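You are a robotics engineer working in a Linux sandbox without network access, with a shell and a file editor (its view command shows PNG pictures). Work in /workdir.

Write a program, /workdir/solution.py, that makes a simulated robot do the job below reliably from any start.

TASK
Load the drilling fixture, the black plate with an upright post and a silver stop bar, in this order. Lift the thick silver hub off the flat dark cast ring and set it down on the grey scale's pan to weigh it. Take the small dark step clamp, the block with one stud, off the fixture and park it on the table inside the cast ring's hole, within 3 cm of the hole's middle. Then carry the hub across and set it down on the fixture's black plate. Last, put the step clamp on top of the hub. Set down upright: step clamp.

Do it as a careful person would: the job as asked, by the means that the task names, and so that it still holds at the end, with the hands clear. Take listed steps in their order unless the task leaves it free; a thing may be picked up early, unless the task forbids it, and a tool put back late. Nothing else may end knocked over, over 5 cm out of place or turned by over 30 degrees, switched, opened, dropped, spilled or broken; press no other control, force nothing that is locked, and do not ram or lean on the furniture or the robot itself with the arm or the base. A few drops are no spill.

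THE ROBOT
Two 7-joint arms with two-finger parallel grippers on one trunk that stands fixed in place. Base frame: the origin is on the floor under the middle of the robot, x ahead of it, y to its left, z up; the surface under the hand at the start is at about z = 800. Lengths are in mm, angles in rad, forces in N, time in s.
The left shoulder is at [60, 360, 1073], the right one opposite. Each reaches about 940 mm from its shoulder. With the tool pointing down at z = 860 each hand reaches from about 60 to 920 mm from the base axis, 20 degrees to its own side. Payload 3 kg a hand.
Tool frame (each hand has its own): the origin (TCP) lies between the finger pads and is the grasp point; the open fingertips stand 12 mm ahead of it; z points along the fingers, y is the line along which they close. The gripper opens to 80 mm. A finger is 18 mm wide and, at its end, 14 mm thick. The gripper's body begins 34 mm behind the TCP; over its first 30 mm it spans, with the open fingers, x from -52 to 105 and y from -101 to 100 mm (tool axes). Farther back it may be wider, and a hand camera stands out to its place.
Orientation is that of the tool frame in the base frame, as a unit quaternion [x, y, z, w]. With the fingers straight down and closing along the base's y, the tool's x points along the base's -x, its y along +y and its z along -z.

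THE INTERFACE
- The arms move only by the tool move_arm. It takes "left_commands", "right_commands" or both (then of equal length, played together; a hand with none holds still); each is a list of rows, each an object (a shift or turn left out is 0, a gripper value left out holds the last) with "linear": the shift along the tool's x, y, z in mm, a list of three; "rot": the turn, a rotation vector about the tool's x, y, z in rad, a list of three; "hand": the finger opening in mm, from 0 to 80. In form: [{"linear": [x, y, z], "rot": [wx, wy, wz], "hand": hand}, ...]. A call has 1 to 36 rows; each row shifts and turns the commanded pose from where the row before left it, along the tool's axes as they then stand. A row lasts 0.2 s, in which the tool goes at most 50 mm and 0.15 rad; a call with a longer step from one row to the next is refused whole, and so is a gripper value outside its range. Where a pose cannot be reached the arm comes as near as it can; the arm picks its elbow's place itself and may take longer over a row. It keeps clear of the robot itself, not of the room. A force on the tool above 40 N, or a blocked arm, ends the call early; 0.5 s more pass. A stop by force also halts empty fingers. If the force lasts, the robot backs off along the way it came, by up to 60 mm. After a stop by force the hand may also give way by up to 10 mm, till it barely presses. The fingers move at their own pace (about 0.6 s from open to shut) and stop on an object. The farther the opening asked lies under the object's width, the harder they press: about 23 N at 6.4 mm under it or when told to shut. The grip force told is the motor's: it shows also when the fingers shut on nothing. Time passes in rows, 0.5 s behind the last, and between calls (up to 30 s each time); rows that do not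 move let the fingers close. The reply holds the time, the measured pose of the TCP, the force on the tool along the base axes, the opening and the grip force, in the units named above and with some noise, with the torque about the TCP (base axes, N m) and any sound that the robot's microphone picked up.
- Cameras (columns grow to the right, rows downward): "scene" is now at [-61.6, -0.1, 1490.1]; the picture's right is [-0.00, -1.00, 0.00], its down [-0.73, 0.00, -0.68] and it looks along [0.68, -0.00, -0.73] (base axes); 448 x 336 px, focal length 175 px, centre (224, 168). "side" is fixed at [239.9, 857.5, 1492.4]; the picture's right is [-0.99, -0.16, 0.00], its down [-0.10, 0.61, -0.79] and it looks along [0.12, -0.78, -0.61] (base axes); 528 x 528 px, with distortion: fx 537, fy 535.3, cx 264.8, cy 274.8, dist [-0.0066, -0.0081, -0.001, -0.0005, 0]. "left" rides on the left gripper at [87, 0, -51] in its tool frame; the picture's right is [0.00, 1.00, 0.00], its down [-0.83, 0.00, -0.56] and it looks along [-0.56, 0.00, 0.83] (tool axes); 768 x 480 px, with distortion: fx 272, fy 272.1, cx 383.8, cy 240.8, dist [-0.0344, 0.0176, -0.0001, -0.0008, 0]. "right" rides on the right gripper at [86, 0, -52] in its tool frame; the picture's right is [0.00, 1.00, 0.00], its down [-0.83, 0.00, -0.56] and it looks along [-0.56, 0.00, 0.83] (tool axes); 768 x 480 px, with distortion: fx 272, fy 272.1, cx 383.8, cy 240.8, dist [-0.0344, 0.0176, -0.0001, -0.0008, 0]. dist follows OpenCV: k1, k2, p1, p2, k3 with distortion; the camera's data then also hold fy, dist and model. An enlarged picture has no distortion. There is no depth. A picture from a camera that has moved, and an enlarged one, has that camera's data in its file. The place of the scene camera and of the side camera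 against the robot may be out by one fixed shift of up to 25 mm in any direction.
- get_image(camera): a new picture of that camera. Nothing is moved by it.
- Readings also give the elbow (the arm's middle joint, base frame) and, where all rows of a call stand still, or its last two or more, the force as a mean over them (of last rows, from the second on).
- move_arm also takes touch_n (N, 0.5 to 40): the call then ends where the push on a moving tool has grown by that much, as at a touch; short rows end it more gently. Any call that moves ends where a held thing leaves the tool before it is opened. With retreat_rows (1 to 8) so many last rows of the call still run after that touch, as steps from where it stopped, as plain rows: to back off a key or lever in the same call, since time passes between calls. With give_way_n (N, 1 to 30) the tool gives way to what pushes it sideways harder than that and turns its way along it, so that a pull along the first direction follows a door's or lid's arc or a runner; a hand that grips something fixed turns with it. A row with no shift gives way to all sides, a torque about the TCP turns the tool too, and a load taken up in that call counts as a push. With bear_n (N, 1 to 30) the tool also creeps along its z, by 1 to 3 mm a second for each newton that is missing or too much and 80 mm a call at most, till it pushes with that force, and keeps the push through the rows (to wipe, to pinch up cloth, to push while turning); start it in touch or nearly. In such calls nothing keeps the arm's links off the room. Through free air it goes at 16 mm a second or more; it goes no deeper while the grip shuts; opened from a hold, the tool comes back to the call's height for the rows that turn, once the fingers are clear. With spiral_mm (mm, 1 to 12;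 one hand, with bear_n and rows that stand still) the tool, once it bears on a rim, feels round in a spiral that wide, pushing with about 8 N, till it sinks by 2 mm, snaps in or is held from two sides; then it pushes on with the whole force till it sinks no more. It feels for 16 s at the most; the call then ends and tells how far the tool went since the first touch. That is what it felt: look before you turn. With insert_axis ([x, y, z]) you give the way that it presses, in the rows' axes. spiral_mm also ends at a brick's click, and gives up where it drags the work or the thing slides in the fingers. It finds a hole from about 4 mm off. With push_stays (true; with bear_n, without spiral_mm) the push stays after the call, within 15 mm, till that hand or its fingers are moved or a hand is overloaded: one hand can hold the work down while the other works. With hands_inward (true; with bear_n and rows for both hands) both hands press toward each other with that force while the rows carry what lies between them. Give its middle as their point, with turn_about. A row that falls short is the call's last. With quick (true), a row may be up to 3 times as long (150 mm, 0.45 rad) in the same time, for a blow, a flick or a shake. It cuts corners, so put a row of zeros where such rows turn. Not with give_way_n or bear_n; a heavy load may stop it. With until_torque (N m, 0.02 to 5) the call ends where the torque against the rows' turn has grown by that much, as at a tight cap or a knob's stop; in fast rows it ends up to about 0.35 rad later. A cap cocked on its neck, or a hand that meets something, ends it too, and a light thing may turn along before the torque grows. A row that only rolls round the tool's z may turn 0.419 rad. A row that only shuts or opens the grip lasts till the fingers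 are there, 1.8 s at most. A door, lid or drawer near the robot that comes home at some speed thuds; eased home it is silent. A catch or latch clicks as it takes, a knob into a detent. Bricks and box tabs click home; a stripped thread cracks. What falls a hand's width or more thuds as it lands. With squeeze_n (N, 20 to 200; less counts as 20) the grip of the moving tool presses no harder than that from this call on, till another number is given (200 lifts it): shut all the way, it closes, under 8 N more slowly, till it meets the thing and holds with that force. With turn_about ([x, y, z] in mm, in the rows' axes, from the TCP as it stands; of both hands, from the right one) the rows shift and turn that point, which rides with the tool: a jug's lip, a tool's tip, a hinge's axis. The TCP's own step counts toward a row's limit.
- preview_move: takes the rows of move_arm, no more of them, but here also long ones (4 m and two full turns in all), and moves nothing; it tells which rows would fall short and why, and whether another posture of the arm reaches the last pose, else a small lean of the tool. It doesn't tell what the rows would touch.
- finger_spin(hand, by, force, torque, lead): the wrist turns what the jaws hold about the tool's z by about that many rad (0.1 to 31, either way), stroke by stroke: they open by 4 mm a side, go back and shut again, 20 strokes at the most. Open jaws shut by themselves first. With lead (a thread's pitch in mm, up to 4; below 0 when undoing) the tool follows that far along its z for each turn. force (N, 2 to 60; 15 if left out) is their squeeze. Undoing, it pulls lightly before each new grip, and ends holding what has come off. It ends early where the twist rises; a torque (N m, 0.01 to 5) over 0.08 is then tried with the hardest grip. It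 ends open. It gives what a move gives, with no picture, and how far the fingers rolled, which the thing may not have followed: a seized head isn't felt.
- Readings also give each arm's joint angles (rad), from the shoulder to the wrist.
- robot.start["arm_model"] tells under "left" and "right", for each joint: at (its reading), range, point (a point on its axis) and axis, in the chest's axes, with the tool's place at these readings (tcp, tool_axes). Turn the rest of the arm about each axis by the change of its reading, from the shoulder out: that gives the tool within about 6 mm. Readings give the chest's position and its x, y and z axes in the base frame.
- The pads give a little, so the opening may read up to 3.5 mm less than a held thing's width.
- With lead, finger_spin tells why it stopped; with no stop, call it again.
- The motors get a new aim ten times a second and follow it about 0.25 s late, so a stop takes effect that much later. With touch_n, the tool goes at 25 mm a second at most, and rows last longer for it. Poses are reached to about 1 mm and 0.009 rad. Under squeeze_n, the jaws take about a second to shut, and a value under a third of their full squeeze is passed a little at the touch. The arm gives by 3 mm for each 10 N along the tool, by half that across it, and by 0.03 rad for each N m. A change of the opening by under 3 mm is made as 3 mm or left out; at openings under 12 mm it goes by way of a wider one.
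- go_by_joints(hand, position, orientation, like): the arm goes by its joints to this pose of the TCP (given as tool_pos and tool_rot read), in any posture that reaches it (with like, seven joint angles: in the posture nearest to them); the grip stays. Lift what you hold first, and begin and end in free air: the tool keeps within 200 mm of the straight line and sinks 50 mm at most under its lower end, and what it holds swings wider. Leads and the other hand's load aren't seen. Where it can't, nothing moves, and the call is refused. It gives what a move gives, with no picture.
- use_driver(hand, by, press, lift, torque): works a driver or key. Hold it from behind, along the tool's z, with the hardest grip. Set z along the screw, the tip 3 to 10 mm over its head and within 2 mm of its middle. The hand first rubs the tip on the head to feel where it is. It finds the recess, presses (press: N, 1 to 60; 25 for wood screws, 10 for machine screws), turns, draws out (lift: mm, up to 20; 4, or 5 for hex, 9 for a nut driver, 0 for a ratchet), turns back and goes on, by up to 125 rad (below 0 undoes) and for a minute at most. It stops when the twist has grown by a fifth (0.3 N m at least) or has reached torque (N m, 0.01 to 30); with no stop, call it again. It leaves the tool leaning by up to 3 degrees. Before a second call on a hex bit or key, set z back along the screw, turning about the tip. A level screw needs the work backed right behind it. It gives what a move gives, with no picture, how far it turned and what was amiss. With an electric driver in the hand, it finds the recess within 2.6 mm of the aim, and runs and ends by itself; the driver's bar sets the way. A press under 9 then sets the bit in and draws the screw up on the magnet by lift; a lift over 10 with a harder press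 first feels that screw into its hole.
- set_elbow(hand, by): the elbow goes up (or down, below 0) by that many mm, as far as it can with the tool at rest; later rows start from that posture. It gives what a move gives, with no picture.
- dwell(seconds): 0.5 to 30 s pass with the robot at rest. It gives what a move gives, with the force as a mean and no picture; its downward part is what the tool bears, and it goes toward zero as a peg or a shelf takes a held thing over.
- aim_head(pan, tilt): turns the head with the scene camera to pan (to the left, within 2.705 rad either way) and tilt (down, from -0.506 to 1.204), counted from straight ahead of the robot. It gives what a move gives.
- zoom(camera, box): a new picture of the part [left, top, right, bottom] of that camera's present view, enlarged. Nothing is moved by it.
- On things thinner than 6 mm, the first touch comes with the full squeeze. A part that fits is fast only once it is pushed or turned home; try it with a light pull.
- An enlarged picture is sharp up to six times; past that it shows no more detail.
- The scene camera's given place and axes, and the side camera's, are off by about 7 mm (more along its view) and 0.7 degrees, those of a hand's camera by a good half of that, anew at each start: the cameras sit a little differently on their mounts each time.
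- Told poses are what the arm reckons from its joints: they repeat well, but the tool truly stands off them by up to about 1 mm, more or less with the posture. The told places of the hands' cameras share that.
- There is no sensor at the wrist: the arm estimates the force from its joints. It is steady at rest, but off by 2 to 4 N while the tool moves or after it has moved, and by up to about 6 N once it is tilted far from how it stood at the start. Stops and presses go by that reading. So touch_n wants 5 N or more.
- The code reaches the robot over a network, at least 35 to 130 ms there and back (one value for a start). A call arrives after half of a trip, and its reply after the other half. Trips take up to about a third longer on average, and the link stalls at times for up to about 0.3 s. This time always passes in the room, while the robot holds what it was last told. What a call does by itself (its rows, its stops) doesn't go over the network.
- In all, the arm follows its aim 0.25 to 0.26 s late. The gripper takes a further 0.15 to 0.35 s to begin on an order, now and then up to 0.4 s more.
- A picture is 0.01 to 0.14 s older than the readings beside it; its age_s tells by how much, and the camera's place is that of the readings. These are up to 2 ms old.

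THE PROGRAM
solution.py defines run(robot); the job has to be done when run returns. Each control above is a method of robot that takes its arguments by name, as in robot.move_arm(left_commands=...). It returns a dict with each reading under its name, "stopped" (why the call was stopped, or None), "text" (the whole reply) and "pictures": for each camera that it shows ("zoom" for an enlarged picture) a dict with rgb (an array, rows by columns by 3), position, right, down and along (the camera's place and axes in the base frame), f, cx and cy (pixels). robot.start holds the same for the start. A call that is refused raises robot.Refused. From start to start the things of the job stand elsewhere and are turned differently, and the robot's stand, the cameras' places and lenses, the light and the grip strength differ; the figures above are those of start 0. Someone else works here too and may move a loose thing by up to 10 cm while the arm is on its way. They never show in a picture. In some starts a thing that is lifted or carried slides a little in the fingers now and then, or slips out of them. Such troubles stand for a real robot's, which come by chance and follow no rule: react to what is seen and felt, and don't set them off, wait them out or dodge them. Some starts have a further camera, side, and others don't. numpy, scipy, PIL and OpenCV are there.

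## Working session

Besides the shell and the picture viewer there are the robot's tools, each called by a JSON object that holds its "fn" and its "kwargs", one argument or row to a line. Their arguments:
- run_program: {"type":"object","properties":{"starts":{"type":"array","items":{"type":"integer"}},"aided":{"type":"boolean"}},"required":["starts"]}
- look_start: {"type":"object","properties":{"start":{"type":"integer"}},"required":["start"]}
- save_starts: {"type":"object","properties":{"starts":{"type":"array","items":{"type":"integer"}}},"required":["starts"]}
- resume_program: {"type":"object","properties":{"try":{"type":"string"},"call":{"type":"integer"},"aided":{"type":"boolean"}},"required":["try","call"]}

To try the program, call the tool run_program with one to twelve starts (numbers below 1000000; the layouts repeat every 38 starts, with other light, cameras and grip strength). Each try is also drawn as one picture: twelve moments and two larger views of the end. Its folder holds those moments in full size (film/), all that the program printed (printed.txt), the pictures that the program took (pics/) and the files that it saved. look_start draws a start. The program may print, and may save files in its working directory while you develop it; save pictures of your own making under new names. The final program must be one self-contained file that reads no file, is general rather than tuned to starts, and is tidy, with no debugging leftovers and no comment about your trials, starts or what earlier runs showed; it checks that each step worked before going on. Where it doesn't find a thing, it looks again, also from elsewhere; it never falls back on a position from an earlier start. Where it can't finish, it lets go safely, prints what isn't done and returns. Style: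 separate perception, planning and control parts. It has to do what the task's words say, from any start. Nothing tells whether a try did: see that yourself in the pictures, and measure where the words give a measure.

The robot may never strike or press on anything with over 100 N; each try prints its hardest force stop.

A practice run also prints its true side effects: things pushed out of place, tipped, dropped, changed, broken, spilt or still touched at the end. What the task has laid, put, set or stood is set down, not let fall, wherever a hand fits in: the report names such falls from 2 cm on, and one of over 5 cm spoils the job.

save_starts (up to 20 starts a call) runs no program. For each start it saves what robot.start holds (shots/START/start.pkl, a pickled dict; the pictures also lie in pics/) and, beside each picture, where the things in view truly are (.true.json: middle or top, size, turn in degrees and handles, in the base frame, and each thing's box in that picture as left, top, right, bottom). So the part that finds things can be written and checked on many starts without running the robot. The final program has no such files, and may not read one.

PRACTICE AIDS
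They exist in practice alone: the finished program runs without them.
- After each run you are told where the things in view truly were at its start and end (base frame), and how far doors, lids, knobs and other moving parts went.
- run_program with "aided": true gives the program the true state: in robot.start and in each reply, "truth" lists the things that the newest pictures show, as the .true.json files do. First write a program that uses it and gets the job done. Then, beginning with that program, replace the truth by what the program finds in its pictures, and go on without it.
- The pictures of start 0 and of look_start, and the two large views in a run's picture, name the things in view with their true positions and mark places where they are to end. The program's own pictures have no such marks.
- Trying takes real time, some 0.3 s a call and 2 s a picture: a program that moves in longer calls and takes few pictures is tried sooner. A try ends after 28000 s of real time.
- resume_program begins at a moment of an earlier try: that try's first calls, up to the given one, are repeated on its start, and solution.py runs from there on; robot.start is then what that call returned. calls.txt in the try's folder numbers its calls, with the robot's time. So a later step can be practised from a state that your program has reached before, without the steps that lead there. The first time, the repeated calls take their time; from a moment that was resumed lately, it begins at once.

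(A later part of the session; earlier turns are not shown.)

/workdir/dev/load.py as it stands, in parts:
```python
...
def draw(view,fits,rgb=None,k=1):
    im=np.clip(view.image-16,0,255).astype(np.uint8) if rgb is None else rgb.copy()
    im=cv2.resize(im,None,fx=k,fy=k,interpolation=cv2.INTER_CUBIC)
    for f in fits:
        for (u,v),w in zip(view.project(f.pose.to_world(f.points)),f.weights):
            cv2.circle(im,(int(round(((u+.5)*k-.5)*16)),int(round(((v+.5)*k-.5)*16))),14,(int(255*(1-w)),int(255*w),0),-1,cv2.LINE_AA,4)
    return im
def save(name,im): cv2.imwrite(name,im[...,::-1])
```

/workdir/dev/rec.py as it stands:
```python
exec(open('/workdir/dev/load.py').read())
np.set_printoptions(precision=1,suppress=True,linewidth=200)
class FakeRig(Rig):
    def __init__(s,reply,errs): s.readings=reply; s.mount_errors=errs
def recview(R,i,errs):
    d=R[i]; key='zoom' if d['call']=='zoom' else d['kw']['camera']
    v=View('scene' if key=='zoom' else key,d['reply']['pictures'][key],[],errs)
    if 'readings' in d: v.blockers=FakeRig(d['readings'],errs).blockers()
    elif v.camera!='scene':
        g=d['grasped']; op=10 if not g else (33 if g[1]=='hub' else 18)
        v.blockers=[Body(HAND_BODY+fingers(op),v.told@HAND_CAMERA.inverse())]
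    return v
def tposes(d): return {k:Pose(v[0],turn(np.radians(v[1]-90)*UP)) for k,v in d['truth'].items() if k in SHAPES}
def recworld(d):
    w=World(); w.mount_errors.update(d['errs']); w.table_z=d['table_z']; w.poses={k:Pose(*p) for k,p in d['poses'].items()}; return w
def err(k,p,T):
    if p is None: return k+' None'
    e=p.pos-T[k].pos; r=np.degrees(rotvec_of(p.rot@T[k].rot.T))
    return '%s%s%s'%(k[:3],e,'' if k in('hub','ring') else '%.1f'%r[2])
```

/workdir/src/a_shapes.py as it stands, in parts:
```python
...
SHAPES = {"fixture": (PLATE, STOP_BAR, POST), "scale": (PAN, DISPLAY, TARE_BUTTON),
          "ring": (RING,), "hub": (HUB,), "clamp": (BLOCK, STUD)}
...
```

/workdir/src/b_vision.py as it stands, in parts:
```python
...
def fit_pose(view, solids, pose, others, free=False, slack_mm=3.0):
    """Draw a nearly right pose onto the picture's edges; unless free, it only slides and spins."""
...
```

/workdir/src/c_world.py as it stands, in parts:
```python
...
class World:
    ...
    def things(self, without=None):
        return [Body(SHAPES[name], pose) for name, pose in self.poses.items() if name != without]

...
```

{"fn": "run_program", "kwargs": {
  "starts": [30,27,5,17,32,33,34,35,36,37,38,39],
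  "aided": true
}}

```text
start 30: the program ran to its end; ended at 327 s after 138 calls; force stops 0; side effects: table clamp was dropped, not set down; step clamp was let fall 6 cm into its place; picture: runs/013_start30/film.png
truly, at the start (base frame, mm): aluminium hub middle [663.0, -205.0, 846.0], turned 90.0 degrees; parts scale pan top [615.0, 255.0, 818.0], turned 90.0 degrees; step clamp middle [563.0, -5.0, 850.0], turned 90.0 degrees; long wooden table top [650.0, 25.0, 800.0], turned 90.0 degrees; drilling fixture middle [553.0, 25.0, 870.0], turned 90.0 degrees; parts scale middle [633.0, 255.0, 809.0], turned 90.0 degrees; parts scale tare button middle [719.0, 310.0, 819.0], slid to -0.0 (shut 0.0, open 2.0); cast ring blank middle [663.0, -205.0, 808.0], turned 90.0 degrees; spare chuck jaw middle [863.0, 25.0, 820.0], turned 90.0 degrees
truly, at the end (base frame, mm): aluminium hub middle [580.0, 6.0, 855.0], turned 90.0 degrees; parts scale pan top [615.0, 255.0, 818.0], turned 90.0 degrees; step clamp middle [704.0, 17.0, 825.0], turned 106.0 degrees; long wooden table top [650.0, 25.0, 800.0], turned 90.0 degrees; drilling fixture middle [553.0, 25.0, 870.0], turned 90.0 degrees
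truly, parts that move: parts scale tare button slides from 0 (shut) to 2 (open) mm: -0 at the start, -0 to -0 on the way, -0 at the end
done: weigh the hub on the scale
done: park the clamp in the ring's hole
done: set the hub on the fixture's plate
put the clamp on the hub: the clamp slipped out of the fingers
giving up: found no way to take hold of the clamp and bring it there
not done: put the clamp on the hub
sim 327s real 545s cpu 105s pics 52

start 27: the program ran to its end; ended at 206 s after 107 calls; force stops 1, the hardest at 40 N; side effects: none; picture: runs/013_start27/film.png
truly, at the start (base frame, mm): aluminium hub middle [600.0, -75.0, 846.0], turned 90.0 degrees; parts scale pan top [552.0, 385.0, 818.0], turned 90.0 degrees; step clamp middle [500.0, 125.0, 850.0], turned 90.0 degrees; long wooden table top [650.0, -25.0, 800.0], turned 90.0 degrees; drilling fixture middle [490.0, 155.0, 870.0], turned 90.0 degrees; parts scale middle [570.0, 385.0, 809.0], turned 90.0 degrees; cast ring blank middle [600.0, -75.0, 808.0], turned 90.0 degrees; parts scale tare button middle [656.0, 440.0, 819.0], slid to -0.0 (shut 0.0, open 2.0)
truly, at the end (base frame, mm): aluminium hub middle [514.0, 136.0, 855.0], turned 90.0 degrees; parts scale pan top [552.0, 385.0, 818.0], turned 90.0 degrees; step clamp middle [514.0, 135.0, 910.0], turned 90.0 degrees; long wooden table top [650.0, -25.0, 800.0], turned 90.0 degrees; drilling fixture middle [490.0, 155.0, 870.0], turned 90.0 degrees; parts scale middle [570.0, 385.0, 809.0], turned 90.0 degrees
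truly, parts that move: parts scale tare button slides from 0 (shut) to 2 (open) mm: -0 at the start, -0 to -0 on the way, -0 at the end
done: weigh the hub on the scale
done: park the clamp in the ring's hole
done: set the hub on the fixture's plate
done: put the clamp on the hub
sim 206s real 374s cpu 52s pics 42

start 5: the program ran to its end; ended at 265 s after 123 calls; force stops 0; side effects: none; picture: runs/013_start5/film.png
truly, at the start (base frame, mm): aluminium hub middle [650.0, -237.0, 846.0], turned 90.0 degrees; parts scale pan top [602.0, 223.0, 818.0], turned 90.0 degrees; step clamp middle [550.0, -37.0, 850.0], turned 90.0 degrees; long wooden table top [700.0, 75.0, 800.0], turned 90.0 degrees; drilling fixture middle [540.0, -7.0, 870.0], turned 90.0 degrees; parts scale middle [620.0, 223.0, 809.0], turned 90.0 degrees; parts scale tare button middle [706.0, 278.0, 819.0], slid to -0.0 (shut 0.0, open 2.0)
truly, at the end (base frame, mm): aluminium hub middle [565.0, -27.0, 855.0], turned 90.0 degrees; parts scale pan top [602.0, 223.0, 818.0], turned 90.0 degrees; step clamp middle [564.0, -26.0, 910.0], turned 90.0 degrees; long wooden table top [700.0, 75.0, 800.0], turned 90.0 degrees; drilling fixture middle [540.0, -7.0, 870.0], turned 90.0 degrees
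truly, parts that move: parts scale tare button slides from 0 (shut) to 2 (open) mm: -0 at the start, -0 to -0 on the way, -0 at the end
done: weigh the hub on the scale
done: park the clamp in the ring's hole
done: set the hub on the fixture's plate
done: put the clamp on the hub
sim 264s real 443s cpu 62s pics 47

start 17: the program ran to its end; ended at 319 s after 137 calls; force stops 0; side effects: none; picture: runs/013_start17/film.png
truly, at the start (base frame, mm): aluminium hub middle [650.0, -240.0, 846.0], turned 90.0 degrees; parts scale pan top [602.0, 220.0, 818.0], turned 90.0 degrees; step clamp middle [550.0, -40.0, 850.0], turned 90.0 degrees; long wooden table top [700.0, 75.0, 800.0], turned 90.0 degrees; drilling fixture middle [540.0, -10.0, 870.0], turned 90.0 degrees; parts scale middle [620.0, 220.0, 809.0], turned 90.0 degrees; parts scale tare button middle [706.0, 275.0, 819.0], slid to -0.0 (shut 0.0, open 2.0); cast ring blank middle [650.0, -240.0, 808.0], turned 90.0 degrees
truly, at the end (base frame, mm): aluminium hub middle [564.0, -29.0, 855.0], turned 90.0 degrees; parts scale pan top [602.0, 220.0, 818.0], turned 90.0 degrees; step clamp middle [564.0, -28.0, 910.0], turned 83.0 degrees; long wooden table top [700.0, 75.0, 800.0], turned 90.0 degrees; drilling fixture middle [540.0, -10.0, 870.0], turned 90.0 degrees
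truly, parts that move: parts scale tare button slides from 0 (shut) to 2 (open) mm: -0 at the start, -0 to -0 on the way, -0 at the end
done: weigh the hub on the scale
done: park the clamp in the ring's hole
done: set the hub on the fixture's plate
done: put the clamp on the hub
sim 319s real 505s cpu 68s pics 52

start 32: the program ran to its end; ended at 232 s after 107 calls; force stops 0; side effects: none; picture: runs/013_start32/film.png
truly, at the start (base frame, mm): aluminium hub middle [600.0, -392.0, 846.0], turned 90.0 degrees; parts scale pan top [552.0, 68.0, 818.0], turned 90.0 degrees; step clamp middle [500.0, -192.0, 850.0], turned 90.0 degrees; long wooden table top [650.0, 25.0, 800.0], turned 90.0 degrees; drilling fixture middle [490.0, -162.0, 870.0], turned 90.0 degrees; parts scale middle [570.0, 68.0, 809.0], turned 90.0 degrees; cast ring blank middle [600.0, -392.0, 808.0], turned 90.0 degrees; parts scale tare button middle [656.0, 123.0, 819.0], slid to -0.0 (shut 0.0, open 2.0)
truly, at the end (base frame, mm): aluminium hub middle [514.0, -181.0, 855.0], turned 90.0 degrees; parts scale pan top [552.0, 68.0, 818.0], turned 90.0 degrees; step clamp middle [514.0, -180.0, 910.0], turned 89.0 degrees; long wooden table top [650.0, 25.0, 800.0], turned 90.0 degrees; drilling fixture middle [490.0, -162.0, 870.0], turned 90.0 degrees; cast ring blank middle [600.0, -392.0, 808.0], turned 90.0 degrees
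truly, parts that move: parts scale tare button slides from 0 (shut) to 2 (open) mm: -0 at the start, -0 to -0 on the way, -0 at the end
done: weigh the hub on the scale
done: park the clamp in the ring's hole
done: set the hub on the fixture's plate
done: put the clamp on the hub
sim 232s real 403s cpu 60s pics 42

start 33: the program ran to its end; ended at 229 s after 105 calls; force stops 0; side effects: none; picture: runs/013_start33/film.png
truly, at the start (base frame, mm): aluminium hub middle [650.0, -274.0, 846.0], turned 90.0 degrees; parts scale pan top [602.0, 186.0, 818.0], turned 90.0 degrees; step clamp middle [550.0, -74.0, 850.0], turned 90.0 degrees; long wooden table top [700.0, 25.0, 800.0], turned 90.0 degrees; drilling fixture middle [540.0, -44.0, 870.0], turned 90.0 degrees; cast ring blank middle [650.0, -274.0, 808.0], turned 90.0 degrees
truly, at the end (base frame, mm): aluminium hub middle [565.0, -63.0, 855.0], turned 90.0 degrees; parts scale pan top [602.0, 186.0, 818.0], turned 90.0 degrees; step clamp middle [564.0, -63.0, 910.0], turned 90.0 degrees; long wooden table top [700.0, 25.0, 800.0], turned 90.0 degrees; drilling fixture middle [540.0, -44.0, 870.0], turned 90.0 degrees
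truly, parts that move: parts scale tare button slides from 0 (shut) to 2 (open) mm: -0 at the start, -0 to -0 on the way, -0 at the end
done: weigh the hub on the scale
done: park the clamp in the ring's hole
done: set the hub on the fixture's plate
done: put the clamp on the hub
sim 229s real 392s cpu 52s pics 41

start 34: the program ran to its end; ended at 260 s after 118 calls; force stops 0; side effects: none; picture: runs/013_start34/film.png
truly, at the start (base frame, mm): aluminium hub middle [550.0, -292.0, 846.0], turned 90.0 degrees; parts scale pan top [502.0, 168.0, 818.0], turned 90.0 degrees; step clamp middle [450.0, -92.0, 850.0], turned 90.0 degrees; long wooden table top [600.0, -25.0, 800.0], turned 90.0 degrees; drilling fixture middle [440.0, -62.0, 870.0], turned 90.0 degrees; parts scale middle [520.0, 168.0, 809.0], turned 90.0 degrees; cast ring blank middle [550.0, -292.0, 808.0], turned 90.0 degrees; parts scale tare button middle [606.0, 223.0, 819.0], slid to -0.0 (shut 0.0, open 2.0)
truly, at the end (base frame, mm): aluminium hub middle [464.0, -81.0, 855.0], turned 90.0 degrees; parts scale pan top [502.0, 168.0, 818.0], turned 90.0 degrees; step clamp middle [463.0, -79.0, 910.0], turned 90.0 degrees; long wooden table top [600.0, -25.0, 800.0], turned 90.0 degrees; drilling fixture middle [440.0, -62.0, 870.0], turned 90.0 degrees
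truly, parts that move: parts scale tare button slides from 0 (shut) to 2 (open) mm: -0 at the start, -0 to -0 on the way, -0 at the end
done: weigh the hub on the scale
park the clamp in the ring's hole: the clamp is not where it was
done: park the clamp in the ring's hole
done: set the hub on the fixture's plate
done: put the clamp on the hub
sim 260s real 441s cpu 69s pics 47

start 35: the program ran to its end; ended at 223 s after 107 calls; force stops 0; side effects: none; picture: runs/013_start35/film.png
truly, at the start (base frame, mm): aluminium hub middle [608.0, -255.0, 846.0], turned 90.0 degrees; parts scale pan top [560.0, 205.0, 818.0], turned 90.0 degrees; step clamp middle [508.0, -55.0, 850.0], turned 90.0 degrees; long wooden table top [700.0, -25.0, 800.0], turned 90.0 degrees; drilling fixture middle [498.0, -25.0, 870.0], turned 90.0 degrees; cast ring blank middle [608.0, -255.0, 808.0], turned 90.0 degrees; parts scale middle [578.0, 205.0, 809.0], turned 90.0 degrees; parts scale tare button middle [664.0, 260.0, 819.0], slid to -0.0 (shut 0.0, open 2.0)
truly, at the end (base frame, mm): aluminium hub middle [524.0, -44.0, 855.0], turned 90.0 degrees; parts scale pan top [560.0, 205.0, 818.0], turned 90.0 degrees; step clamp middle [522.0, -46.0, 910.0], turned 90.0 degrees; long wooden table top [700.0, -25.0, 800.0], turned 90.0 degrees; drilling fixture middle [498.0, -25.0, 870.0], turned 90.0 degrees
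truly, parts that move: parts scale tare button slides from 0 (shut) to 2 (open) mm: -0 at the start, -0 to -0 on the way, -0 at the end
done: weigh the hub on the scale
done: park the clamp in the ring's hole
done: set the hub on the fixture's plate
done: put the clamp on the hub
sim 223s real 403s cpu 55s pics 42

start 36: the program ran to its end; ended at 242 s after 107 calls; force stops 0; side effects: none; picture: runs/013_start36/film.png
truly, at the start (base frame, mm): aluminium hub middle [650.0, -254.0, 846.0], turned 90.0 degrees; parts scale pan top [602.0, 206.0, 818.0], turned 90.0 degrees; step clamp middle [550.0, -54.0, 850.0], turned 90.0 degrees; long wooden table top [700.0, 75.0, 800.0], turned 90.0 degrees; drilling fixture middle [540.0, -24.0, 870.0], turned 90.0 degrees; parts scale middle [620.0, 206.0, 809.0], turned 90.0 degrees; parts scale tare button middle [706.0, 261.0, 819.0], slid to -0.0 (shut 0.0, open 2.0); cast ring blank middle [650.0, -254.0, 808.0], turned 90.0 degrees
truly, at the end (base frame, mm): aluminium hub middle [564.0, -44.0, 855.0], turned 90.0 degrees; parts scale pan top [602.0, 206.0, 818.0], turned 90.0 degrees; step clamp middle [564.0, -43.0, 910.0], turned 90.0 degrees; long wooden table top [700.0, 75.0, 800.0], turned 90.0 degrees; drilling fixture middle [540.0, -24.0, 870.0], turned 90.0 degrees
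truly, parts that move: parts scale tare button slides from 0 (shut) to 2 (open) mm: -0 at the start, -0 to -0 on the way, -0 at the end
done: weigh the hub on the scale
done: park the clamp in the ring's hole
done: set the hub on the fixture's plate
done: put the clamp on the hub
sim 242s real 389s cpu 51s pics 42

start 37: the program ran to its end; ended at 208 s after 107 calls; force stops 1, the hardest at 40 N; side effects: none; picture: runs/013_start37/film.png
truly, at the start (base frame, mm): aluminium hub middle [650.0, -254.0, 846.0], turned 90.0 degrees; parts scale pan top [602.0, 206.0, 818.0], turned 90.0 degrees; step clamp middle [550.0, -54.0, 850.0], turned 90.0 degrees; long wooden table top [700.0, 75.0, 800.0], turned 90.0 degrees; drilling fixture middle [540.0, -24.0, 870.0], turned 90.0 degrees; parts scale middle [620.0, 206.0, 809.0], turned 90.0 degrees; cast ring blank middle [650.0, -254.0, 808.0], turned 90.0 degrees; parts scale tare button middle [706.0, 261.0, 819.0], slid to -0.0 (shut 0.0, open 2.0)
truly, at the end (base frame, mm): aluminium hub middle [565.0, -43.0, 855.0], turned 90.0 degrees; parts scale pan top [602.0, 206.0, 818.0], turned 90.0 degrees; step clamp middle [563.0, -43.0, 910.0], turned 89.0 degrees; long wooden table top [700.0, 75.0, 800.0], turned 90.0 degrees; drilling fixture middle [540.0, -24.0, 870.0], turned 90.0 degrees
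truly, parts that move: parts scale tare button slides from 0 (shut) to 2 (open) mm: -0 at the start, -0 to -0 on the way, -0 at the end
done: weigh the hub on the scale
done: park the clamp in the ring's hole
done: set the hub on the fixture's plate
done: put the clamp on the hub
sim 208s real 382s cpu 52s pics 42

start 38: the program ran to its end; ended at 220 s after 107 calls; force stops 0; side effects: none; picture: runs/013_start38/film.png
truly, at the start (base frame, mm): aluminium hub middle [508.0, -255.0, 846.0], turned 90.0 degrees; parts scale pan top [460.0, 205.0, 818.0], turned 90.0 degrees; step clamp middle [408.0, -55.0, 850.0], turned 90.0 degrees; long wooden table top [600.0, -25.0, 800.0], turned 90.0 degrees; drilling fixture middle [398.0, -25.0, 870.0], turned 90.0 degrees; parts scale middle [478.0, 205.0, 809.0], turned 90.0 degrees; cast ring blank middle [508.0, -255.0, 808.0], turned 90.0 degrees; parts scale tare button middle [564.0, 260.0, 819.0], slid to -0.0 (shut 0.0, open 2.0)
truly, at the end (base frame, mm): aluminium hub middle [422.0, -44.0, 855.0], turned 90.0 degrees; parts scale pan top [460.0, 205.0, 818.0], turned 90.0 degrees; step clamp middle [421.0, -44.0, 910.0], turned 90.0 degrees; long wooden table top [600.0, -25.0, 800.0], turned 90.0 degrees; drilling fixture middle [398.0, -25.0, 870.0], turned 90.0 degrees
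truly, parts that move: parts scale tare button slides from 0 (shut) to 2 (open) mm: -0 at the start, -0 to -0 on the way, -0 at the end
done: weigh the hub on the scale
done: park the clamp in the ring's hole
done: set the hub on the fixture's plate
done: put the clamp on the hub
sim 220s real 383s cpu 53s pics 42

start 39: the program ran to its end; ended at 307 s after 109 calls; force stops 0; side effects: none; picture: runs/013_start39/film.png
truly, at the start (base frame, mm): aluminium hub middle [600.0, -347.0, 846.0], turned 90.0 degrees; parts scale pan top [552.0, 113.0, 818.0], turned 90.0 degrees; step clamp middle [500.0, -147.0, 850.0], turned 90.0 degrees; long wooden table top [650.0, 75.0, 800.0], turned 90.0 degrees; drilling fixture middle [490.0, -117.0, 870.0], turned 90.0 degrees; cast ring blank middle [600.0, -347.0, 808.0], turned 90.0 degrees; parts scale middle [570.0, 113.0, 809.0], turned 90.0 degrees; parts scale tare button middle [656.0, 168.0, 819.0], slid to -0.0 (shut 0.0, open 2.0)
truly, at the end (base frame, mm): aluminium hub middle [515.0, -136.0, 855.0], turned 90.0 degrees; parts scale pan top [552.0, 113.0, 818.0], turned 90.0 degrees; step clamp middle [514.0, -136.0, 910.0], turned 90.0 degrees; long wooden table top [650.0, 75.0, 800.0], turned 90.0 degrees; drilling fixture middle [490.0, -117.0, 870.0], turned 90.0 degrees
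truly, parts that move: parts scale tare button slides from 0 (shut) to 2 (open) mm: -0 at the start, -0 to -0 on the way, -0 at the end
done: weigh the hub on the scale
done: park the clamp in the ring's hole
done: set the hub on the fixture's plate
done: put the clamp on the hub
sim 307s real 522s cpu 117s pics 43
```

```bash
cd /workdir; awk '$1>245' runs/013_start30/log.txt | grep -v -E "get_image|is_there" | cut -c1-250; for s in 27 37; do echo; grep -v -E "get_image|is_there|pic " runs/013_start$s/log.txt | grep -B4 -A3 -E "stopped" | grep -B4 -A3 -E "40 N|above" | cut -c1-330; done
```

```text
 248.8   move left 9 [577.5, 7.0, 893.3] F [0.2, 1.1, -26.3] w 32.8 0.0  
 248.8       >> hub (array([578.,   7., 838.]), 90.0, 1)
 248.8     pic 36
 248.8     locate_held hub err[-1.  -0.1  0.1] yaw0.0 tilt1.1/1 m0.89 s0.79 change[ 0.8 -0.7 -0.6] 0.2s
 251.6   move left 11 [578.9, 5.7, 880.3] F [-2.7, 1.5, -9.0] w 33.0 0.1 8 stopped in row 9 (left hand): the force on the tool changed by as much as was asked; the commanded pose now lies on the row's line, as far along as the tool got
 251.6       >> hub (array([580.,   6., 825.]), 90.0, 0)
 253.0   move left 1 [578.4, 6.6, 881.3] F [-0.6, 0.6, 0.7] w 9.4 0.1  
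 254.7   move left 5 [577.8, 6.6, 974.9] F [-0.4, -0.1, -1.5] w 9.4 0.1  
 254.7     pic 37
 254.7     locate left hub err[-1.  -0.4 -0.3] yaw0.0 tilt0.0/0 m0.82 s1.00 0.3s
 258.5   move left 14 [379.6, 500.2, 1178.7] F [0.1, -1.1, -1.4] w 9.4 0.0  
 258.5   zoom {'camera': 'scene', 'box': [140, 79, 313, 209]}
 258.5     pic 38
 258.5     map_table [(array([338.8,  -0.2]), 22, 46)] 0.5s
 258.5 PRINT done: set the hub on the fixture's plate
 258.5 CHOOSE put the clamp on the hub right yaw -0.01 lean 0.00 room 19.3 None
 263.7   move right 12 [660.3, -184.3, 974.5] F [-0.5, -0.4, 2.7] w 35.6 0.1  
 263.7     pic 39
 263.7     locate right clamp err[-0.7  0.2 -0.3] yaw0.8 tilt0.0/0 m0.86 s1.00 0.5s
 269.0   move right 11 [662.5, -186.2, 880.5] F [0.1, -1.6, 4.5] w 35.6 0.0 10 
 269.0     pic 40
 269.0     locate right clamp err[-0.5  0.4 -0.3] yaw0.5 tilt0.0/0 m0.89 s1.00 0.9s
 272.7   move right 6 [661.3, -186.0, 835.4] F [-0.9, -0.4, 3.2] w 35.6 0.1 10 
 273.9   move right 1 [661.4, -185.9, 835.4] F [-0.8, -0.4, 3.0] w 17.9 29.6  
 274.9   move right 1 [661.0, -186.1, 847.5] F [-0.6, -0.2, -4.7] w 17.9 29.9  
 274.9       >> clamp (array([ 662., -206.,  812.]), 89.0, 0)
 274.9     pic 41
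 274.9     locate_held clamp err[-0.2 -0.  -0.3] yaw0.7 tilt1.6/0 m0.86 s0.75 change[ 0.8 -0.4  0. ] 0.1s
 278.1   move right 10 [708.6, -81.9, 865.8] F [-0.5, -0.7, 2.1] w 17.7 30.0  
 278.1       >> clamp (array([ 710., -102.,  816.]), 91.0, 0)
 278.1     pic 42
 278.1     locate_held clamp err[-0.   0.  -0.5] yaw0.1 tilt1.1/0 m0.86 s0.78 change[  0.6  -0.1 -14.5] 1.2s
 278.1     refuge [720.  -52.  799.7] 0.1s
 281.4   move right 5 [719.7, -32.6, 876.6] F [-0.4, -0.7, -3.6] w 17.7 29.9  
 281.4       >> clamp (array([721., -53., 827.]), 91.0, 0)
 281.4     pic 43
 281.4     locate_held clamp err[ 0.1  0.5 -0.8] yaw-0.2 tilt1.0/0 m0.87 s0.80 change[ 0.  -0.1 -0. ] 0.1s
 282.9   move right 2 [719.6, -32.5, 860.7] F [0.5, -0.5, -3.9] w 17.7 29.5 8 
 282.9       >> clamp (array([721., -52., 811.]), 91.0, 0)
 285.2   move right 7 [719.4, -32.1, 850.2] F [0.3, -1.6, -0.7] w 17.7 29.5 8 stopped in row 7 (right hand): the force on the tool changed by as much as was asked; the commanded pose now lies on the row's line, as far along as the tool got
 285.2       >> clamp (array([722., -52., 800.]), 91.0, 0)
 286.4   move right 1 [719.5, -32.1, 850.3] F [-0.2, -1.7, 1.8] w 35.6 0.0  
 288.4   move right 7 [719.1, -32.4, 974.4] F [0.1, -1.8, 1.0] w 35.6 0.1  
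 288.4     pic 44
 288.4     locate right clamp err[-1.4 -0.2 -0.3] yaw-0.2 tilt0.0/0 m0.83 s1.00 0.5s
 292.7   move right 15 [380.3, -499.9, 1180.5] F [-0.3, 0.5, 2.1] w 35.6 0.1  
 292.7   zoom {'camera': 'scene', 'box': [135, 78, 307, 208]}
 292.7     pic 45
 292.7     map_table [(array([338.7,   0.5]), 24, 46)] 0.4s
 292.7 CHOOSE put the clamp on the hub right yaw 0.28 lean 0.22 room 17.8 None
 297.9   move right 15 [718.1, -31.1, 973.3] F [0.4, -2.1, 2.5] w 35.6 0.0  
 297.9     pic 46
 297.9     locate right clamp err[-1.6 -0.3 -0.3] yaw-0.5 tilt0.0/0 m0.80 s1.00 0.4s
 302.9   move right 11 [720.5, -32.9, 883.2] F [-0.6, 0.0, 3.4] w 35.6 0.0 10 
 302.9     pic 47
 302.9     locate right clamp err[-0.8 -0.4 -0.3] yaw-0.3 tilt0.0/0 m0.90 s1.00 0.5s
 306.1   move right 6 [721.3, -32.2, 837.1] F [0.2, -1.6, 3.5] w 35.6 0.1 10 
 307.4   move right 1 [721.1, -32.3, 836.7] F [0.5, -1.6, 4.0] w 17.7 29.8  
 308.3   move right 1 [721.5, -32.1, 849.5] F [0.0, -1.4, -3.2] w 17.7 29.8  
 308.3       >> clamp (array([722., -52., 813.]), 91.0, 0)
 308.3     pic 48
 308.3     locate_held clamp err[-0.4 -0.2 -0.3] yaw-0.4 tilt1.5/0 m0.91 s0.79 change[ 0.1  0.  -0.8] 0.1s
 311.5   move right 9 [690.2, 12.2, 931.3] F [0.1, -1.1, 1.3] w 0.0 23.7  stopped in row 9 (right hand): the held thing left the tool; the commanded pose is now the measured one
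 311.5       >> clamp (array([704.,  17., 800.]), 106.0, 0)
 311.5 PRINT put the clamp on the hub: the clamp slipped out of the fingers
 312.7   move right 1 [690.3, 12.0, 931.3] F [-0.5, -0.7, 1.5] w 35.9 0.1  
 313.9   move right 3 [690.4, 11.8, 977.8] F [0.0, -0.9, 0.6] w 35.9 0.1  
 313.9     pic 49
 313.9     locate right clamp err[-0.9  0.7 -0.3] yaw0.1 tilt0.0/0 m0.78 s1.00 8.7s
 326.6   move right 16 [380.0, -500.3, 1180.9] F [0.6, 1.4, 1.8] w 35.9 0.1  
 326.6   zoom {'camera': 'scene', 'box': [132, 79, 305, 208]}
 326.6     pic 50
 326.6   zoom {'camera': 'scene', 'box': [177, 110, 262, 174]}
 326.6     pic 51
 326.6     locate scene clamp err[-141.6  -83.    14.9] yaw-105.9 tilt6.6/0 m0.76 s0.44 21.5s
 326.6     map_table [(array([339. ,   1.8]), 24, 46)] 0.3s
 326.6 PRINT giving up: found no way to take hold of the clamp and bring it there
 326.6 PRINT not done: put the clamp on the hub

 145.2     locate left hub err[ 0.5 -0.6 -3.1] yaw0.0 tilt0.0/0 m0.87 s1.00 0.7s
 149.1   move left 7 [552.8, 385.8, 915.3] F [-0.9, -1.5, 0.9] w 10.1 0.0 10 
 149.1     locate left hub err[ 0.6 -0.6 -3.1] yaw0.0 tilt0.0/0 m0.89 s0.91 0.7s
 152.4   move left 6 [552.9, 385.3, 869.5] F [-0.6, 0.3, 0.5] w 10.1 0.0 10 
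 153.6   move left 1 [552.7, 385.8, 871.9] F [1.5, 1.4, -0.9] w 33.0 0.2  stopped in row 1 (left hand): the force on the tool passed its limit at 40 N (the readings are from after the stop); the commanded pose is now the measured one
 154.3   move left 1 [551.5, 385.7, 873.2] F [0.0, -0.4, -25.2] w 33.0 0.0  
 154.3     locate_held hub err[ 0.5 -0.9 -3.1] yaw0.0 tilt0.3/0 m0.89 s0.77 change[ 0.5 -0.4  0.6] 0.1s
 157.2   move left 9 [567.1, 293.7, 893.5] F [-0.4, 0.9, -23.0] w 33.0 0.1  

  66.4     locate right hub err[ 0.9 -0.3 -2.7] yaw0.0 tilt0.0/0 m0.84 s1.00 0.4s
  70.0   move right 7 [651.4, -253.8, 913.0] F [-0.6, 0.9, 0.7] w 10.5 0.1 10 
  70.0     locate right hub err[ 1.  -0.8 -2.7] yaw0.0 tilt0.0/0 m0.88 s0.88 0.3s
  73.0   move right 6 [651.6, -255.3, 868.6] F [-0.1, 0.7, -1.1] w 10.5 0.0 10 
  74.4   move right 1 [650.6, -254.7, 871.5] F [0.7, 1.1, -0.9] w 33.0 0.0  stopped in row 1 (right hand): the force on the tool passed its limit at 40 N (the readings are from after the stop); the commanded pose is now the measured one
  75.2   move right 1 [649.0, -254.9, 871.7] F [0.3, 0.9, -25.6] w 33.0 0.1  
  75.2     locate_held hub err[ 0.9 -1.  -1.9] yaw0.0 tilt0.1/0 m0.86 s0.75 change[ 1.  -0.   1.6] 0.1s
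  78.9   move right 9 [725.2, -183.5, 885.2] F [-1.4, 0.4, -25.3] w 33.0 0.0  
```

```bash
cd /workdir; grep -E " [0-9]+\.[0-9]s$" runs/013_start39/log.txt | awk '{t=$NF; sub("s","",t); if (t+0>1.5) print}' | cut -c1-200; grep -E "is_there.*(False|None)" runs/013*/log.txt | grep -v -E "(left|right) .* None" | cut -c1-160
```

```text
   6.6     discover fixtureerr[ -1.2 -19.8   0. ] yaw-0.6 tilt0.0/0 scaleerr[  1.8 -20.4   0. ] yaw-0.7 tilt0.0/0 huberr[ -3.4 -23.    0. ] yaw0.0 tilt0.0/0 ringerr[ -4.7 -22.3   0. ] yaw0.0 tilt0.0/0
  43.7     calibrate True fixture err[ 1.  -0.3 -0.5] yaw0.2 tilt0.0/0 scale err[ 0.4 -0.4 -0.5] yaw0.1 tilt0.0/0 hub err[ 0.6 -0.3 -0.5] yaw0.0 tilt0.0/0 ring err[ 0.3 -0.  -0.5] yaw0.0 tilt0.0/0 11.
  43.7     locate left clamp err[ 0.8 -0.2 -0.5] yaw0.3 tilt0.0/0 m0.82 s1.00 6.8s
 124.8     locate right hub err[ 1.1 -0.1 -0.5] yaw0.0 tilt0.0/0 m0.74 s0.99 10.8s
 150.1     locate right clamp err[ 0.7 -0.4 -0.5] yaw-0.4 tilt0.0/0 m0.72 s1.00 31.8s
 198.7     locate right clamp err[ 0.5 -0.9 -0.5] yaw0.1 tilt0.0/0 m0.75 s1.00 27.7s
runs/013_start30/log.txt: 326.6     is_there scene clamp None m0.54 s0.10 0.0s
```

```bash
cd /workdir; grep -B1 -E "locate right (clamp|hub)" runs/013_start39/log.txt | grep -v "^--" | cut -c1-110 | paste - - | head -12; grep -E "locate_held" runs/013_start39/log.txt | cut -c1-120 | head -20; tail -12 runs/013_start30/calls.txt; cat > dev/t8.py <<'E'
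exec(open('/workdir/dev/rec.py').read())
ims=[]
for run,i,n in (('013_start39',20,'clamp'),('013_start39',18,'hub'),('013_start30',49,'clamp'),('013_start30',42,'clamp')):
    R=pickle.load(open('runs/%s/rec.pkl'%run,'rb'))
    w=recworld(R[i]); v=recview(R,i,w.mount_errors); T=tposes(R[i])
    f=fit_pose(v,SHAPES[n],T[n],w.things(n),True); print(run,i,v.camera,f.match,f.shown)
    ims.append(cv2.resize(draw(v,[f]),(768,480)))
save('m1.png',np.vstack([np.hstack(ims[:2]),np.hstack(ims[2:])]))
E
python dev/t8.py
```

```text
  68.3     pic 9	  68.3     locate right hub err[ 1.2 -0.4 -0.5] yaw0.0 tilt0.0/0 m0.80 s1.00 0.4s
  72.0     pic 10	  72.0     locate right hub err[ 1.1 -0.6 -0.5] yaw0.0 tilt0.0/0 m0.88 s0.87 0.3s
 124.8     pic 18	 124.8     locate right hub err[ 1.1 -0.1 -0.5] yaw0.0 tilt0.0/0 m0.74 s0.99 10.8s
 145.5     pic 20	 145.5     locate right clamp err[ 0.7 -0.4 -0.5] yaw-0.1 tilt0.0/0 m0.83 s1.00 0.7s
 150.1     pic 21	 150.1     locate right clamp err[ 0.7 -0.4 -0.5] yaw-0.4 tilt0.0/0 m0.72 s1.00 31.8s
 198.7     pic 25	 198.7     locate right clamp err[ 0.5 -0.9 -0.5] yaw0.1 tilt0.0/0 m0.75 s1.00 27.7s
 277.0     pic 35	 277.0     locate right clamp err[ 0.7 -0.5 -0.5] yaw0.3 tilt0.0/0 m0.78 s1.00 0.4s
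 282.2     pic 36	 282.2     locate right clamp err[ 0.9 -0.5 -0.5] yaw0.1 tilt0.0/0 m0.85 s1.00 0.8s
 303.0     pic 41	 303.0     locate right clamp err[ 1.  -0.5 -0.5] yaw0.2 tilt0.0/0 m0.81 s1.00 0.5s
  89.7     locate_held hub err[ 1.5 -0.9  0.2] yaw0.0 tilt0.8/1 m0.84 s0.75 change[1.2 0.4 0.2] 0.1s
  95.1     locate_held hub err[ 1.2 -0.5 -0.8] yaw0.0 tilt1.2/1 m0.85 s0.75 change[ 1.1 -0.1 -0.5] 0.1s
  98.9     locate_held hub err[ 2.2 -0.7 -0.5] yaw0.0 tilt1.7/2 m0.82 s0.75 change[-0.   0.6  0.8] 0.1s
 106.6     locate_held hub err[ 2.4 -0.6 -0.5] yaw0.0 tilt2.9/3 m0.83 s0.75 change[ 1.2 -0.7 -1.7] 0.1s
 110.2     locate_held hub err[ 3.1 -1.1  0.5] yaw0.0 tilt4.0/4 m0.81 s0.76 change[1.7 0.  0.4] 0.1s
 113.7     locate_held hub err[ 1.8 -1.3  0.2] yaw0.0 tilt1.7/2 m0.81 s0.75 change[1.4 0.6 0. ] 0.1s
 117.7     locate_held hub err[ 2.8 -0.7 -0. ] yaw0.0 tilt1.7/2 m0.79 s0.75 change[-0.3 -0.7 -0.4] 0.1s
 184.9     locate_held clamp err[ 1.4 -0.6  0.4] yaw-0.3 tilt3.6/0 m0.81 s0.74 change[ 0.8 -0.2  0.9] 0.1s
 188.2     locate_held clamp err[ 1.4 -0.4 -0.7] yaw0.1 tilt1.9/0 m0.85 s0.73 change[ 0.1 -0.1 -0.9] 0.1s
 191.1     locate_held clamp err[ 1.1 -0.8  0.3] yaw-0.2 tilt3.6/0 m0.79 s0.73 change[0.1 0.1 1. ] 0.2s
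 246.7     locate_held hub err[ 1.  -0.9  0.2] yaw0.0 tilt0.2/0 m0.82 s0.74 change[ 0.3 -0.7  0.3] 0.2s
 254.2     locate_held hub err[ 0.6 -0.9  0. ] yaw0.0 tilt0.7/1 m0.85 s0.73 change[ 1.2  0.2 -0.8] 0.2s
 258.4     locate_held hub err[ 1.2 -0.2  0. ] yaw0.0 tilt1.0/1 m0.90 s0.73 change[ 0.1 -0.2  0.5] 0.1s
 262.1     locate_held hub err[ 1.5 -0.6 -0.2] yaw0.0 tilt1.4/2 m0.86 s0.73 change[0.7 0.1 0.2] 0.2s
 287.9     locate_held clamp err[ 1.9  0.3 -0.4] yaw0.3 tilt2.0/0 m0.84 s0.76 change[ 1.1 -0.2 -0.1] 0.2s
 291.3     locate_held clamp err[ 2.1 -0.2 -0.4] yaw0.3 tilt2.0/0 m0.82 s0.75 change[-0.4  0.6  0.1] 0.1s
 294.5     locate_held clamp err[ 2.3 -0.6 -0.5] yaw0.1 tilt1.8/0 m0.86 s0.76 change[-0.1 -0.8  0. ] 0.1s
 297.9     locate_held clamp err[ 2.2 -0.7 -1. ] yaw0.5 tilt1.4/0 m0.80 s0.78 change[-0.1  0.1 -0.4] 0.1s
127 303.0 s get_image
128 306.1 s move_arm
129 307.4 s move_arm
130 308.3 s move_arm
131 308.4 s get_image
132 311.5 s move_arm
133 312.7 s move_arm
134 313.9 s move_arm
135 314.1 s get_image
136 326.6 s move_arm
137 326.8 s zoom
138 327.2 s zoom
013_start39 20 right 0.8419434193738432 1.0
013_start39 18 right 0.7402105422138423 0.9893238434163701
013_start30 49 right 0.7891783393268872 1.0
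013_start30 42 right 0.8609678282215416 0.7716535433070866
```

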